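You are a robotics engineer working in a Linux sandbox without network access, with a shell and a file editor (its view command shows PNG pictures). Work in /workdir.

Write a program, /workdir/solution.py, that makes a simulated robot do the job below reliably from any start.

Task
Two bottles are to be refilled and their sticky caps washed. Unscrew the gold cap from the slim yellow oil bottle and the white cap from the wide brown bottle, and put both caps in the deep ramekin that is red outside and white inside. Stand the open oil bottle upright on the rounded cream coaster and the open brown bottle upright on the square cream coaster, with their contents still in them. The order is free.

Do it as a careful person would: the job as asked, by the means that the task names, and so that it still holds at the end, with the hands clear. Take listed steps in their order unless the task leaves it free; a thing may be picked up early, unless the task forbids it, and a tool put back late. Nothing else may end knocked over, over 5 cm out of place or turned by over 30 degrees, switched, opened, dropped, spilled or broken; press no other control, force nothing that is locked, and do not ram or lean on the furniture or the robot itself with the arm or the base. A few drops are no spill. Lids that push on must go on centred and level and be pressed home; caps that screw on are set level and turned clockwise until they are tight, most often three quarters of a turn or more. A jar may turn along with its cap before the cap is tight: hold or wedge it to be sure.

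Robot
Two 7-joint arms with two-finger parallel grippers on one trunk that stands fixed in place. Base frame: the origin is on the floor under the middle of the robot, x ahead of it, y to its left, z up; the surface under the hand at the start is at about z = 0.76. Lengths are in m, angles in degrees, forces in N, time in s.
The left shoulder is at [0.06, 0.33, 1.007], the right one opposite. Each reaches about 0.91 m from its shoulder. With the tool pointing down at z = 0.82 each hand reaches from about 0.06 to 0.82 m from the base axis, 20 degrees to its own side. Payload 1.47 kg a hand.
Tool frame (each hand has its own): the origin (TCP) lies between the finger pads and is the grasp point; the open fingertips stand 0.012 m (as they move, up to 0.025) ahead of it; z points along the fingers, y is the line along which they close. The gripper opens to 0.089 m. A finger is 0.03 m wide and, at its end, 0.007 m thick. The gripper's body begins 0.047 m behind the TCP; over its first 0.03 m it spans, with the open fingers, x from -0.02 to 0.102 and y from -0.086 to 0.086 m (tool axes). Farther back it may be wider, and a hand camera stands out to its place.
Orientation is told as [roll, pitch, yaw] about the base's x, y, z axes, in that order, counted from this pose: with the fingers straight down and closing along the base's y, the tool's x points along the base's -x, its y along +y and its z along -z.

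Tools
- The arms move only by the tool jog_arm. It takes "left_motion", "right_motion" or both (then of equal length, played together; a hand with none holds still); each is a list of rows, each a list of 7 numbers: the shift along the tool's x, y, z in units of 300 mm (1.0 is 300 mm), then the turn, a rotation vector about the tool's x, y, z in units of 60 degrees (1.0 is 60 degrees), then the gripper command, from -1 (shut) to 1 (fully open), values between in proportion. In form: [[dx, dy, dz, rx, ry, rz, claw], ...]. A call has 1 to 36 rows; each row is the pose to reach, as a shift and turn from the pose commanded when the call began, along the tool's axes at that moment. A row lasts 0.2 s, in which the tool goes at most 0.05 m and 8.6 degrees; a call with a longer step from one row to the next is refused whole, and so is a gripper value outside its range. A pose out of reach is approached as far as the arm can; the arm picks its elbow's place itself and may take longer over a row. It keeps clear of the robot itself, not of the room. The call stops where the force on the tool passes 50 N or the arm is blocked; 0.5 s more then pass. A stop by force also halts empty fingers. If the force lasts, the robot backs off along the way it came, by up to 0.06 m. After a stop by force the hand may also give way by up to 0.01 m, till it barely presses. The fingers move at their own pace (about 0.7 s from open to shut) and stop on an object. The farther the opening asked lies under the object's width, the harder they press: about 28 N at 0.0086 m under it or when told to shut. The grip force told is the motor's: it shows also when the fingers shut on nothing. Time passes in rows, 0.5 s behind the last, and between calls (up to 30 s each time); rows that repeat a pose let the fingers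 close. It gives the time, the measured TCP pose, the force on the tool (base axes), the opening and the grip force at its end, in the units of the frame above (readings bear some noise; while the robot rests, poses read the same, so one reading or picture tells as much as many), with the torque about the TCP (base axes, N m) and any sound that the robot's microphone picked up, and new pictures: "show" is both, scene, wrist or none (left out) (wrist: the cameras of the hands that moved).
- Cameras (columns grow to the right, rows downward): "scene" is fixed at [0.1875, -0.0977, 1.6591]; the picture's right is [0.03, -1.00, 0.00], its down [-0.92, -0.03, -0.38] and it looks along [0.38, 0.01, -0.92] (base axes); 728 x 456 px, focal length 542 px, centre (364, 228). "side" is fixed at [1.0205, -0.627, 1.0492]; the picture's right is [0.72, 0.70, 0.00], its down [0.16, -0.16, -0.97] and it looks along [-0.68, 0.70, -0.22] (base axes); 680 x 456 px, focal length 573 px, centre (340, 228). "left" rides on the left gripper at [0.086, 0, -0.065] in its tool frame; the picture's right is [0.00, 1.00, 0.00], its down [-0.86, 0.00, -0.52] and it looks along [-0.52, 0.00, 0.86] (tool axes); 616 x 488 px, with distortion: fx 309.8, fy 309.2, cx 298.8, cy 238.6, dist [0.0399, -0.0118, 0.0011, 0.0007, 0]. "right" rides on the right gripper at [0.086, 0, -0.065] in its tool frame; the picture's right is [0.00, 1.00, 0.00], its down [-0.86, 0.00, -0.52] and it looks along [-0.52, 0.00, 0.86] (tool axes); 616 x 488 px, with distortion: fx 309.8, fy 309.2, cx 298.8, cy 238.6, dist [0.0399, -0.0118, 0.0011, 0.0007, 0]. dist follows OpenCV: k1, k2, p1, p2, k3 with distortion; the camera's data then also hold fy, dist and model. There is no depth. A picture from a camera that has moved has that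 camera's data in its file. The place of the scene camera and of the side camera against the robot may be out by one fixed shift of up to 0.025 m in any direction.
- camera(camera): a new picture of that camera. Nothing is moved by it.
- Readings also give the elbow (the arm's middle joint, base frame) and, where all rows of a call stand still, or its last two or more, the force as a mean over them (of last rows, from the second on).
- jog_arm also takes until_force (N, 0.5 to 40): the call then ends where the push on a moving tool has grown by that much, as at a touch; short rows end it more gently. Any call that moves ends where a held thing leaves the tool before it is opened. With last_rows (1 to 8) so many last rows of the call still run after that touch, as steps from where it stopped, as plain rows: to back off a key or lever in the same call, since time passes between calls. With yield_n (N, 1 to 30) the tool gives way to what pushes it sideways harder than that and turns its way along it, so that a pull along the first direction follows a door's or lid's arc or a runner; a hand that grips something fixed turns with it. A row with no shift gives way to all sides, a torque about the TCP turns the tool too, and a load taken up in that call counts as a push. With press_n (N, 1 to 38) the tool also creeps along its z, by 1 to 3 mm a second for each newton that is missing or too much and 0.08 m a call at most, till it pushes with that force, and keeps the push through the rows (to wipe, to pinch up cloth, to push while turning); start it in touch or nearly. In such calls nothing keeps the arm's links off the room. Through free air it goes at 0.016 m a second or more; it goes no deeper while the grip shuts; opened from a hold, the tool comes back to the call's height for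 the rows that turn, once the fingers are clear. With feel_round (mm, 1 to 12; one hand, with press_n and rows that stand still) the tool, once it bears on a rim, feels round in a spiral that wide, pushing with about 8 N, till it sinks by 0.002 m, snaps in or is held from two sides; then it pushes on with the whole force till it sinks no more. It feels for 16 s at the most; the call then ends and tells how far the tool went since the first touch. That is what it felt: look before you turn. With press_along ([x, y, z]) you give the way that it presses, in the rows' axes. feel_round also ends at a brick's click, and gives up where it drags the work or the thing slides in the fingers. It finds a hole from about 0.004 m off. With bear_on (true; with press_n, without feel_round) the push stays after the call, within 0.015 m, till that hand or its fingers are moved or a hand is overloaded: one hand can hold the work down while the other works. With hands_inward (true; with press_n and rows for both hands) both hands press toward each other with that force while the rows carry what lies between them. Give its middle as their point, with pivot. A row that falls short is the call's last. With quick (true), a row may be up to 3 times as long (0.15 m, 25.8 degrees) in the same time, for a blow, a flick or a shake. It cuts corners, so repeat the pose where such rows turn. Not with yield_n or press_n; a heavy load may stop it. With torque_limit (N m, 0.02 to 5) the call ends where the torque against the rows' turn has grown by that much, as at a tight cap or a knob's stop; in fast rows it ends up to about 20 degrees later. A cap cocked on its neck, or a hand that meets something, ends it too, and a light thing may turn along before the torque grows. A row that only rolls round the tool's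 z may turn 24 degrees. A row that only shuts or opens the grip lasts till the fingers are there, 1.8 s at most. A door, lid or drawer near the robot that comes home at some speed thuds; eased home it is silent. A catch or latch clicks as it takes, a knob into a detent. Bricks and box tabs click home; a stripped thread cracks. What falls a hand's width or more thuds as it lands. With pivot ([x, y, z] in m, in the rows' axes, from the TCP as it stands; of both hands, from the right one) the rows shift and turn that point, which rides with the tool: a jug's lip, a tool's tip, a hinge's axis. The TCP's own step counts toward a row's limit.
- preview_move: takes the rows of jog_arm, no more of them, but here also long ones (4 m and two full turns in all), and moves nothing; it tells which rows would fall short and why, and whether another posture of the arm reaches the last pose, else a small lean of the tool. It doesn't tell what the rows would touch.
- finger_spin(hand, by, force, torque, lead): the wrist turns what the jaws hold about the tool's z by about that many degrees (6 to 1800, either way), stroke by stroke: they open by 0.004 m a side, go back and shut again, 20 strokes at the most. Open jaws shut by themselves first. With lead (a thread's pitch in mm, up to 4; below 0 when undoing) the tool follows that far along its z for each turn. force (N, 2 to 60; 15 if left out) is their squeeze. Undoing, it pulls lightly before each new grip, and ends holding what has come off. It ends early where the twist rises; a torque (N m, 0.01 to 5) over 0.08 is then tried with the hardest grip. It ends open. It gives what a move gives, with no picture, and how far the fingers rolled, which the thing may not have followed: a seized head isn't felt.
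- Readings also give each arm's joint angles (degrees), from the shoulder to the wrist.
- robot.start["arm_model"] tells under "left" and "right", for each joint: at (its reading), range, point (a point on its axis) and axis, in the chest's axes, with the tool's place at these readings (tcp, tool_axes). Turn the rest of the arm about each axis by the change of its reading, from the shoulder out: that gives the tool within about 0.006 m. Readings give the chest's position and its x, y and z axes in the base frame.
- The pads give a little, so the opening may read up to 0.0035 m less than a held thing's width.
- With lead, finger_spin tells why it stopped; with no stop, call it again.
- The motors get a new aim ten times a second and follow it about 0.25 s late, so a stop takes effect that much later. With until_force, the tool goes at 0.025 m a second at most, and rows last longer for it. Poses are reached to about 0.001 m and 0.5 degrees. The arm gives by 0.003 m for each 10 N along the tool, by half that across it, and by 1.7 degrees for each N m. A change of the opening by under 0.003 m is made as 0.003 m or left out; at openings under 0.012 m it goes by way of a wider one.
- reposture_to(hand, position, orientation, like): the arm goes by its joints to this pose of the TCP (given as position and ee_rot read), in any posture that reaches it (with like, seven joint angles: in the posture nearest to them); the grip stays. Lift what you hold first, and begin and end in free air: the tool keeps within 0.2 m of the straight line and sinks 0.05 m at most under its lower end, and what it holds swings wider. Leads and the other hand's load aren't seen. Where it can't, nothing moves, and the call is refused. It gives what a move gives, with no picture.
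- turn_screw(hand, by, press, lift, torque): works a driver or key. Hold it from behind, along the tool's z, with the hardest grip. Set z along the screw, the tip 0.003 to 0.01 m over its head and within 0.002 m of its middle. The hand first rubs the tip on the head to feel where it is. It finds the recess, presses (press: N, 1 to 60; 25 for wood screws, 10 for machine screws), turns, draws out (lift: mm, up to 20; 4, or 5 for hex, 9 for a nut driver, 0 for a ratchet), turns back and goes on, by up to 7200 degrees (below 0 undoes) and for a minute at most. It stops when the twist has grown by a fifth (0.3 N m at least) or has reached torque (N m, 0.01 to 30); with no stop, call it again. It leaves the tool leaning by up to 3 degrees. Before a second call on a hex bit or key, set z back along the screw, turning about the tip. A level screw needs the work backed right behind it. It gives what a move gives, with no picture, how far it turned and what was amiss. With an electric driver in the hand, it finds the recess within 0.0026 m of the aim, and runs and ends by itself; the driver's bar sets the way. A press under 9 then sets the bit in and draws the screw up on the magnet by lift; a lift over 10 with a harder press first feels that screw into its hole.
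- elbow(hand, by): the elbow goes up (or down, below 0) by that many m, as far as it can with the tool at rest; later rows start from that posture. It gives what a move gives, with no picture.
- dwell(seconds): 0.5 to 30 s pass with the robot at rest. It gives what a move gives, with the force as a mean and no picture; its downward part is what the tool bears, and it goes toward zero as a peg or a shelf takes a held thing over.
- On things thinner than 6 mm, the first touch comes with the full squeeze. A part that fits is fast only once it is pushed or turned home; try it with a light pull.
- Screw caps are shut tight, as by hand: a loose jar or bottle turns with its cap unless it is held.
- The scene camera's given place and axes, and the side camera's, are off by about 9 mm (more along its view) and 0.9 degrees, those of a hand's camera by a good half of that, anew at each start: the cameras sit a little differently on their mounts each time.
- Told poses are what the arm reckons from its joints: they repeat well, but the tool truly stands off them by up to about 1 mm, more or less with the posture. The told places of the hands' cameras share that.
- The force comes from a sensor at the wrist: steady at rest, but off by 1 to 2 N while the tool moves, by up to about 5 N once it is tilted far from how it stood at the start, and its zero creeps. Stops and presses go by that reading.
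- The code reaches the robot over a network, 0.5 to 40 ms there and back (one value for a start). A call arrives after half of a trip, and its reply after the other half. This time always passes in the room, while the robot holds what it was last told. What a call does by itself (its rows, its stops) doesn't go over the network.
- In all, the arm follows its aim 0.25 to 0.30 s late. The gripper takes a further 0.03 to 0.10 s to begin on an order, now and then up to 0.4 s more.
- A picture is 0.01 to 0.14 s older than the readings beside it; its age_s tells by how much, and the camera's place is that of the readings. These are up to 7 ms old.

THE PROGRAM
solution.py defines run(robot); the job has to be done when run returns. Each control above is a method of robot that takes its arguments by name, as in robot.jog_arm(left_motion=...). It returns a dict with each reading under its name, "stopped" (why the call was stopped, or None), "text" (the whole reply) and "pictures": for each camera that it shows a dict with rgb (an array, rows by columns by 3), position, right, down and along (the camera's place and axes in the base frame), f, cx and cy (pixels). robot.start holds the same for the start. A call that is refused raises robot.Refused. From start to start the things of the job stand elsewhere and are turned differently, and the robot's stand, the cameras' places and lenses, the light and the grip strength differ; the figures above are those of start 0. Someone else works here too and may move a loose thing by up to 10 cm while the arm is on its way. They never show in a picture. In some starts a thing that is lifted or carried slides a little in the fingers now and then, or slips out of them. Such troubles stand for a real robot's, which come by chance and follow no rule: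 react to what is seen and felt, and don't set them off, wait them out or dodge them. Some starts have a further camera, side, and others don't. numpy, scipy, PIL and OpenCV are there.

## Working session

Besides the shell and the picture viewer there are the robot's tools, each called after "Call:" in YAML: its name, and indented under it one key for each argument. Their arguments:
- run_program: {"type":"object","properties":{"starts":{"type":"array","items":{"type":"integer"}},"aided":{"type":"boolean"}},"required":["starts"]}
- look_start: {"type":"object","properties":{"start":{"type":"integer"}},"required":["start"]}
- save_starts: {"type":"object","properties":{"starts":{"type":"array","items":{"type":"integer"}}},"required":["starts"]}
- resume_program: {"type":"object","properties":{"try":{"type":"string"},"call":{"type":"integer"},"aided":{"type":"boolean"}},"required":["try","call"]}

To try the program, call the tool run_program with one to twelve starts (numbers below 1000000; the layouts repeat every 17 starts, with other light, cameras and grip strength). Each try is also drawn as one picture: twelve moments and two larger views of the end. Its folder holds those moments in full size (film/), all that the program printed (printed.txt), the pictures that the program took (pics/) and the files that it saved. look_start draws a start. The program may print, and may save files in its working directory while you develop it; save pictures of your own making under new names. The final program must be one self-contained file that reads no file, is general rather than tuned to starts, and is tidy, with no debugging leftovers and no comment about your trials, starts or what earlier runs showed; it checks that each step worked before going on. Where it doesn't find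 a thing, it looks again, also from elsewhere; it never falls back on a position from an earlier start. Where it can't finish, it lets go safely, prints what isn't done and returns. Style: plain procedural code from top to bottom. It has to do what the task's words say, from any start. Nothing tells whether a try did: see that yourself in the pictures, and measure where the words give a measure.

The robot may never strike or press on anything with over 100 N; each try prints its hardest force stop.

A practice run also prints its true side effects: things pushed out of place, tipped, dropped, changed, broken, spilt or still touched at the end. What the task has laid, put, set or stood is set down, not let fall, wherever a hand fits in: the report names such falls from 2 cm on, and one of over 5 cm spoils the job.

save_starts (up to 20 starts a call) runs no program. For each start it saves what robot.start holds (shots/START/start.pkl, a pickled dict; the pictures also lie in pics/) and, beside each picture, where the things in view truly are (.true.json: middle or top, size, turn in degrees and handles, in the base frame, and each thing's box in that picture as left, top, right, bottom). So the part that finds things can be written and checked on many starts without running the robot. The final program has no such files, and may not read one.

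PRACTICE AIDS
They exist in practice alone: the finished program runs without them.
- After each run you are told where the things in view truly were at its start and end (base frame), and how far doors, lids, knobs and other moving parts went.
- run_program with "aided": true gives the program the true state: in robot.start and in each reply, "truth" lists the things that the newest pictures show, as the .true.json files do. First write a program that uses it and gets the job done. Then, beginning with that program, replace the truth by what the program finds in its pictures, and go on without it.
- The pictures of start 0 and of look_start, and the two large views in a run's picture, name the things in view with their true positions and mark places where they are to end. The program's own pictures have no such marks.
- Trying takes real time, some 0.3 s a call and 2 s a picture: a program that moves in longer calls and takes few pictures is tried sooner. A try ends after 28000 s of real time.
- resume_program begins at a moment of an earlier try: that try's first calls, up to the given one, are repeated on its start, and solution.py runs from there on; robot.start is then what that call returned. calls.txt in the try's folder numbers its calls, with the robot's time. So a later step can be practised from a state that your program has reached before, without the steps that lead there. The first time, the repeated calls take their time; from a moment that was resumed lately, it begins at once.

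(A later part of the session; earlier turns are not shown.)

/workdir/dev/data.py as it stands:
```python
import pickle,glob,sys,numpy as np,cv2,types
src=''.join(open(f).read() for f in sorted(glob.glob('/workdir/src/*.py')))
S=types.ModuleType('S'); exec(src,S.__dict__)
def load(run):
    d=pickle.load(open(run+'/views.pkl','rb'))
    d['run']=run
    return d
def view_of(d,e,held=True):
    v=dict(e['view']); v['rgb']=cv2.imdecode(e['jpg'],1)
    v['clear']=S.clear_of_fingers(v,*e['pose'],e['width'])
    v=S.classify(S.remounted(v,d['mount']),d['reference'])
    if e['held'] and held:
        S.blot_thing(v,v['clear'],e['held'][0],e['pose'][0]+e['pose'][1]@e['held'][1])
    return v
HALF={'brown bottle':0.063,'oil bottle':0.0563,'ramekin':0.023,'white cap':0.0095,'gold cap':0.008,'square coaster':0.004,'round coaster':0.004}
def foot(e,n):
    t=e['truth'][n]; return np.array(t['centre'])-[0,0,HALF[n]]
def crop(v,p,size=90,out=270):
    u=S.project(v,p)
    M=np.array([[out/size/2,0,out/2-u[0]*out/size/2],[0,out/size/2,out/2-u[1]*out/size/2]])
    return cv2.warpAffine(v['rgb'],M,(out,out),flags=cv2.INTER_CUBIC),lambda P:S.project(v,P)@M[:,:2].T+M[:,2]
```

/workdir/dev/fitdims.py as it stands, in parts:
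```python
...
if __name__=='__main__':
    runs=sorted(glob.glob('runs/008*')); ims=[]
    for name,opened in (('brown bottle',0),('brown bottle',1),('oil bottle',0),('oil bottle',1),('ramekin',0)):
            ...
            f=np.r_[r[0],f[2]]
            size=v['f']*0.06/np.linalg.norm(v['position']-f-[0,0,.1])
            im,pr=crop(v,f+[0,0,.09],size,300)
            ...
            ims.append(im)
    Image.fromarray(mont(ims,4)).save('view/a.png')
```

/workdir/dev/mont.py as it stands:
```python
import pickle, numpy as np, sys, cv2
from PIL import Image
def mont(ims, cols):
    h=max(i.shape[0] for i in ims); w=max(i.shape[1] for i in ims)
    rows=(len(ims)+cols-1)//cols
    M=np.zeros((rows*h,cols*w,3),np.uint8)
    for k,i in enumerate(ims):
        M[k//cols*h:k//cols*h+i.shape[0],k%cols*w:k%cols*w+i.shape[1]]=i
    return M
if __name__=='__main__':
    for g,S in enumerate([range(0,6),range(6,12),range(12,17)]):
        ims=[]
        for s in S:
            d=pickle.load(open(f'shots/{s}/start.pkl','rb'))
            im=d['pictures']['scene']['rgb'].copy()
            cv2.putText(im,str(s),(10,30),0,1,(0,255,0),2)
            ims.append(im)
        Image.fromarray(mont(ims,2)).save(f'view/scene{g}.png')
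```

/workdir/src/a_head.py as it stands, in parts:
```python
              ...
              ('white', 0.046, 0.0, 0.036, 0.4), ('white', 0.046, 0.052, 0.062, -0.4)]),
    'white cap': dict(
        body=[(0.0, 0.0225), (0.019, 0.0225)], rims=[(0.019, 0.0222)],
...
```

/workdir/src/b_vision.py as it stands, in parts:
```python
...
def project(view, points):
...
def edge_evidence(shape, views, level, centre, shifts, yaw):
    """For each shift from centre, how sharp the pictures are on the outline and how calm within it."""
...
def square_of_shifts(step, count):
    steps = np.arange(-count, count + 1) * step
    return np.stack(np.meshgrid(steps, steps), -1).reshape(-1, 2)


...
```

```bash
cd /workdir && awk '/> open_bottle oil/{f=1} f{print} /> steady/{if(f)exit}' runs/008_start0/log.txt | grep -v "cap \[" | sed -e 's/ q \[[^]]*\]//' -e 's/jog_arm right//' | cut -c1-140 | head -60
```

```text
> open_bottle oil bottle
> locate oil bottle
  #97 t=187.5  [0.6056, 0.0593, 0.9994] [0.0, 14.7, -144.5] w 0.0389 0.1 F [0.1, 0.0, -0.2] Tz 0.0   
  #98 camera right
    cand oil bottle 0.74 0.35 [0.62  0.071]
    find oil bottle 1 True [0.6196, 0.0706] err [-1.4 -0.4]
< locate [0.6196, 0.0706]
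> plan_station oil bottle
    route [0.6895, -0.2226] ([0.6895, -0.2226], 0.008) [0.6895, -0.2226]
< plan_station ([0.6895, -0.2226], (-66.27, [47.8652, 15.1112, -12.3143, 99.4264, 74.7464, 28.7488, 93.9821]))
> move_bottle oil bottle [0.6895, -0.2226]
> pick_bottle oil bottle 3
  #99 t=190.6  [0.6139, 0.0684, 0.9478] [0.0, 4.4, -144.4] w 0.0516 0.1 F [0.2, 0.0, 0.0] Tz 0.01   
  #100 camera right
    cand oil bottle 0.76 0.31 [0.62 0.07]
    find oil bottle 1 True [0.6198, 0.0697] err [-1.2 -1.3]
  #101 t=194.6  [0.6184, 0.0707, 0.8824] [0.0, 4.3, -144.4] w 0.0516 0.1 F [0.4, 0.1, -0.2] Tz 0.02 {'until_force': 4}  
  #102 t=196.0  [0.6181, 0.0707, 0.8833] [0.0, 4.4, -144.4] w 0.0235 27.9 F [0.5, 0.0, 0.0] Tz 0.01   
< pick_bottle True
> carry_to_coaster oil bottle 0.024
> carry_to oil bottle [0.6352, -0.1572] 0.024
    route [0.6198, 0.0719] ([0.6275, -0.0426], 0.008) [0.6352, -0.1572]
  #103 t=197.3  [0.6183, 0.0725, 0.9025] [0.0, 4.3, -144.4] w 0.0235 28.1 F [0.1, 0.2, -1.6] Tz 0.0   
      TRUTH oil bottle [0.621, 0.071, 0.817] -> [0.621, 0.073, 0.836] tilt 1
  #104 t=199.6  [0.6256, -0.0418, 0.9023] [0.0, 4.3, -153.1] w 0.0235 27.7 F [-0.1, 0.2, -2.3] Tz 0.0   
      TRUTH oil bottle [0.621, 0.073, 0.836] -> [0.628, -0.042, 0.836] tilt 1
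  #105 t=201.5  [0.6334, -0.1558, 0.9018] [-0.3, 4.2, -163.4] w 0.0235 27.7 F [0.2, 0.4, -1.9] Tz 0.0   
      TRUTH oil bottle [0.628, -0.042, 0.836] -> [0.636, -0.156, 0.835] tilt 1
< carry_to True
  #106 camera right
    cand round coaster 0.96 0.44 [ 0.689 -0.222] | 0.16 0.17 [ 0.661 -0.208] | 0.16 0.28 [ 0.595 -0.112]
    find round coaster 1 True [0.6889, -0.2223] err [-1.1  0.7]
> carry_to oil bottle [0.6889, -0.2223] 0.024
    route [0.6348, -0.1547] ([0.6618, -0.1885], 0.008) [0.6889, -0.2223]
  #107 t=204.3  [0.6326, -0.1538, 0.9018] [-0.2, 4.2, -162.9] w 0.0235 27.8 F [0.1, -0.1, -2.0] Tz 0.01   
      TRUTH oil bottle [0.636, -0.156, 0.835] -> [0.635, -0.153, 0.835] tilt 1
  #108 t=205.6  [0.6606, -0.1875, 0.9023] [-0.2, 4.1, -166.8] w 0.0235 28.6 F [0.0, 0.0, -1.8] Tz 0.01   
      TRUTH oil bottle [0.635, -0.153, 0.835] -> [0.663, -0.187, 0.836] tilt 1
  #109 t=206.8  [0.6872, -0.2205, 0.902] [-0.1, 4.4, -169.9] w 0.0235 27.7 F [0.3, 0.4, -1.6] Tz 0.0   
      TRUTH oil bottle [0.663, -0.187, 0.836] -> [0.689, -0.221, 0.835] tilt 1
< carry_to True
  #110 camera right
    cand round coaster 0.22 0.18 [ 0.619 -0.161]
    find round coaster 1 False [0.6889, -0.2223] 
< carry_to_coaster True
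> set_down 0.7661
  #111 t=209.8  [0.6874, -0.2203, 0.8911] [-0.1, 4.3, -170.1] w 0.0235 28.0 F [0.1, -0.1, -0.1] Tz 0.0 {'until_force': 2.5} STOP stopped in 
      TRUTH oil bottle [0.689, -0.22, 0.835] -> [0.69, -0.22, 0.825] tilt 1
< set_down 0.0001155
  #112 t=211.2  [0.6874, -0.2204, 0.8912] [-0.1, 4.3, -170.1] w 0.0516 0.1 F [0.4, 0.0, -0.2] Tz 0.01   
      TRUTH oil bottle [0.69, -0.22, 0.825] -> [0.692, -0.234, 0.825] tilt 1
  #113 t=212.5  [0.6814, -0.2222, 0.9683] [-0.1, 4.3, -170.1] w 0.0516 0.1 F [0.4, -0.3, -0.2] Tz 0.01   
< move_bottle None
> locate oil bottle
  #114 t=213.5  [0.6695, -0.2233, 0.998] [0.0, 14.9, -170.1] w 0.0516 0.1 F [0.0, 0.2, -0.3] Tz 0.0   
  #115 camera right
    cand oil bottle 0.96 0.39 [ 0.691 -0.236]
    find oil bottle 1 True [0.6908, -0.2361] err [-1.2 -0.1]
< locate [0.6908, -0.2361]
> plan_station oil bottle
```

```bash
cd /workdir && for s in 0 1 2 3; do echo == $s; grep -A3 "< set_down" runs/008_start$s/log.txt | grep -v "cap \[" | sed -e 's/ q \[[^]]*\]//' -e 's/jog_arm right//' | cut -c1-120 | grep -B1 TRUTH; done; sed -n 110,113p runs/008_start0/calls.txt; cat runs/008_start0/printed.txt | head
```

```text
== 0
  #112 t=211.2  [0.6874, -0.2204, 0.8912] [-0.1, 4.3, -170.1] w 0.0516 0.1 F [0.4, 0.0, -0.2] Tz 0.01   
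      TRUTH oil bottle [0.69, -0.22, 0.825] -> [0.692, -0.234, 0.825] tilt 1
== 1
  #101 t=192.3  [0.738, -0.2167, 0.8998] [0.3, 14.2, -170.3] w 0.0676 0.0 F [0.1, 0.2, 0.4] Tz 0.01   
      TRUTH brown bottle [0.738, -0.217, 0.831] -> [0.737, -0.214, 0.831] tilt 0
== 2
== 3
110 206.8 s camera
111 209.8 s jog_arm
112 211.2 s jog_arm
113 212.5 s jog_arm
```

```bash
cd /workdir && cat > dev/t4.py <<'EOF'
import sys; sys.path.insert(0,'dev')
from fitdims import *
runs=sorted(glob.glob('runs/008*')); ims={0:[],1:[]}
for r in runs:
    d=load(r)
    for e in d['views'][5:]:
        f=foot(e,'ramekin'); f[2]=d['table']
        v=view_of(d,e); u=S.project(v,f+[0,0,.03])
        if not(60<u[0]<550 and 50<u[1]<340) or np.linalg.norm(v['position'][:2]-f[:2])>0.5*(v['position'][2]-f[2]): continue
        c=foot(e,'white cap'); inside=np.linalg.norm(c[:2]-f[:2])<0.02 and c[2]<0.78
        sh=S.square_of_shifts(0.001,14); sh=sh[np.linalg.norm(sh,axis=1)<0.0145]
        sc=S.edge_evidence('white cap',[v],f[2]+0.0075,f[:2],sh,0)
        size=v['f']*0.055/np.linalg.norm(v['position']-f-[0,0,.04])
        im,pr=crop(v,f+[0,0,.04],size,200)
        cv2.putText(im,'%.2f'%sc.max(),(3,18),0,0.6,(0,255,0),2)
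        ims[int(inside)].append(im)
Image.fromarray(mont(ims[0][:12]+ims[1][:18],6)).save('view/a.png')
EOF
python3 dev/t4.py
```

```text
(no output)
```

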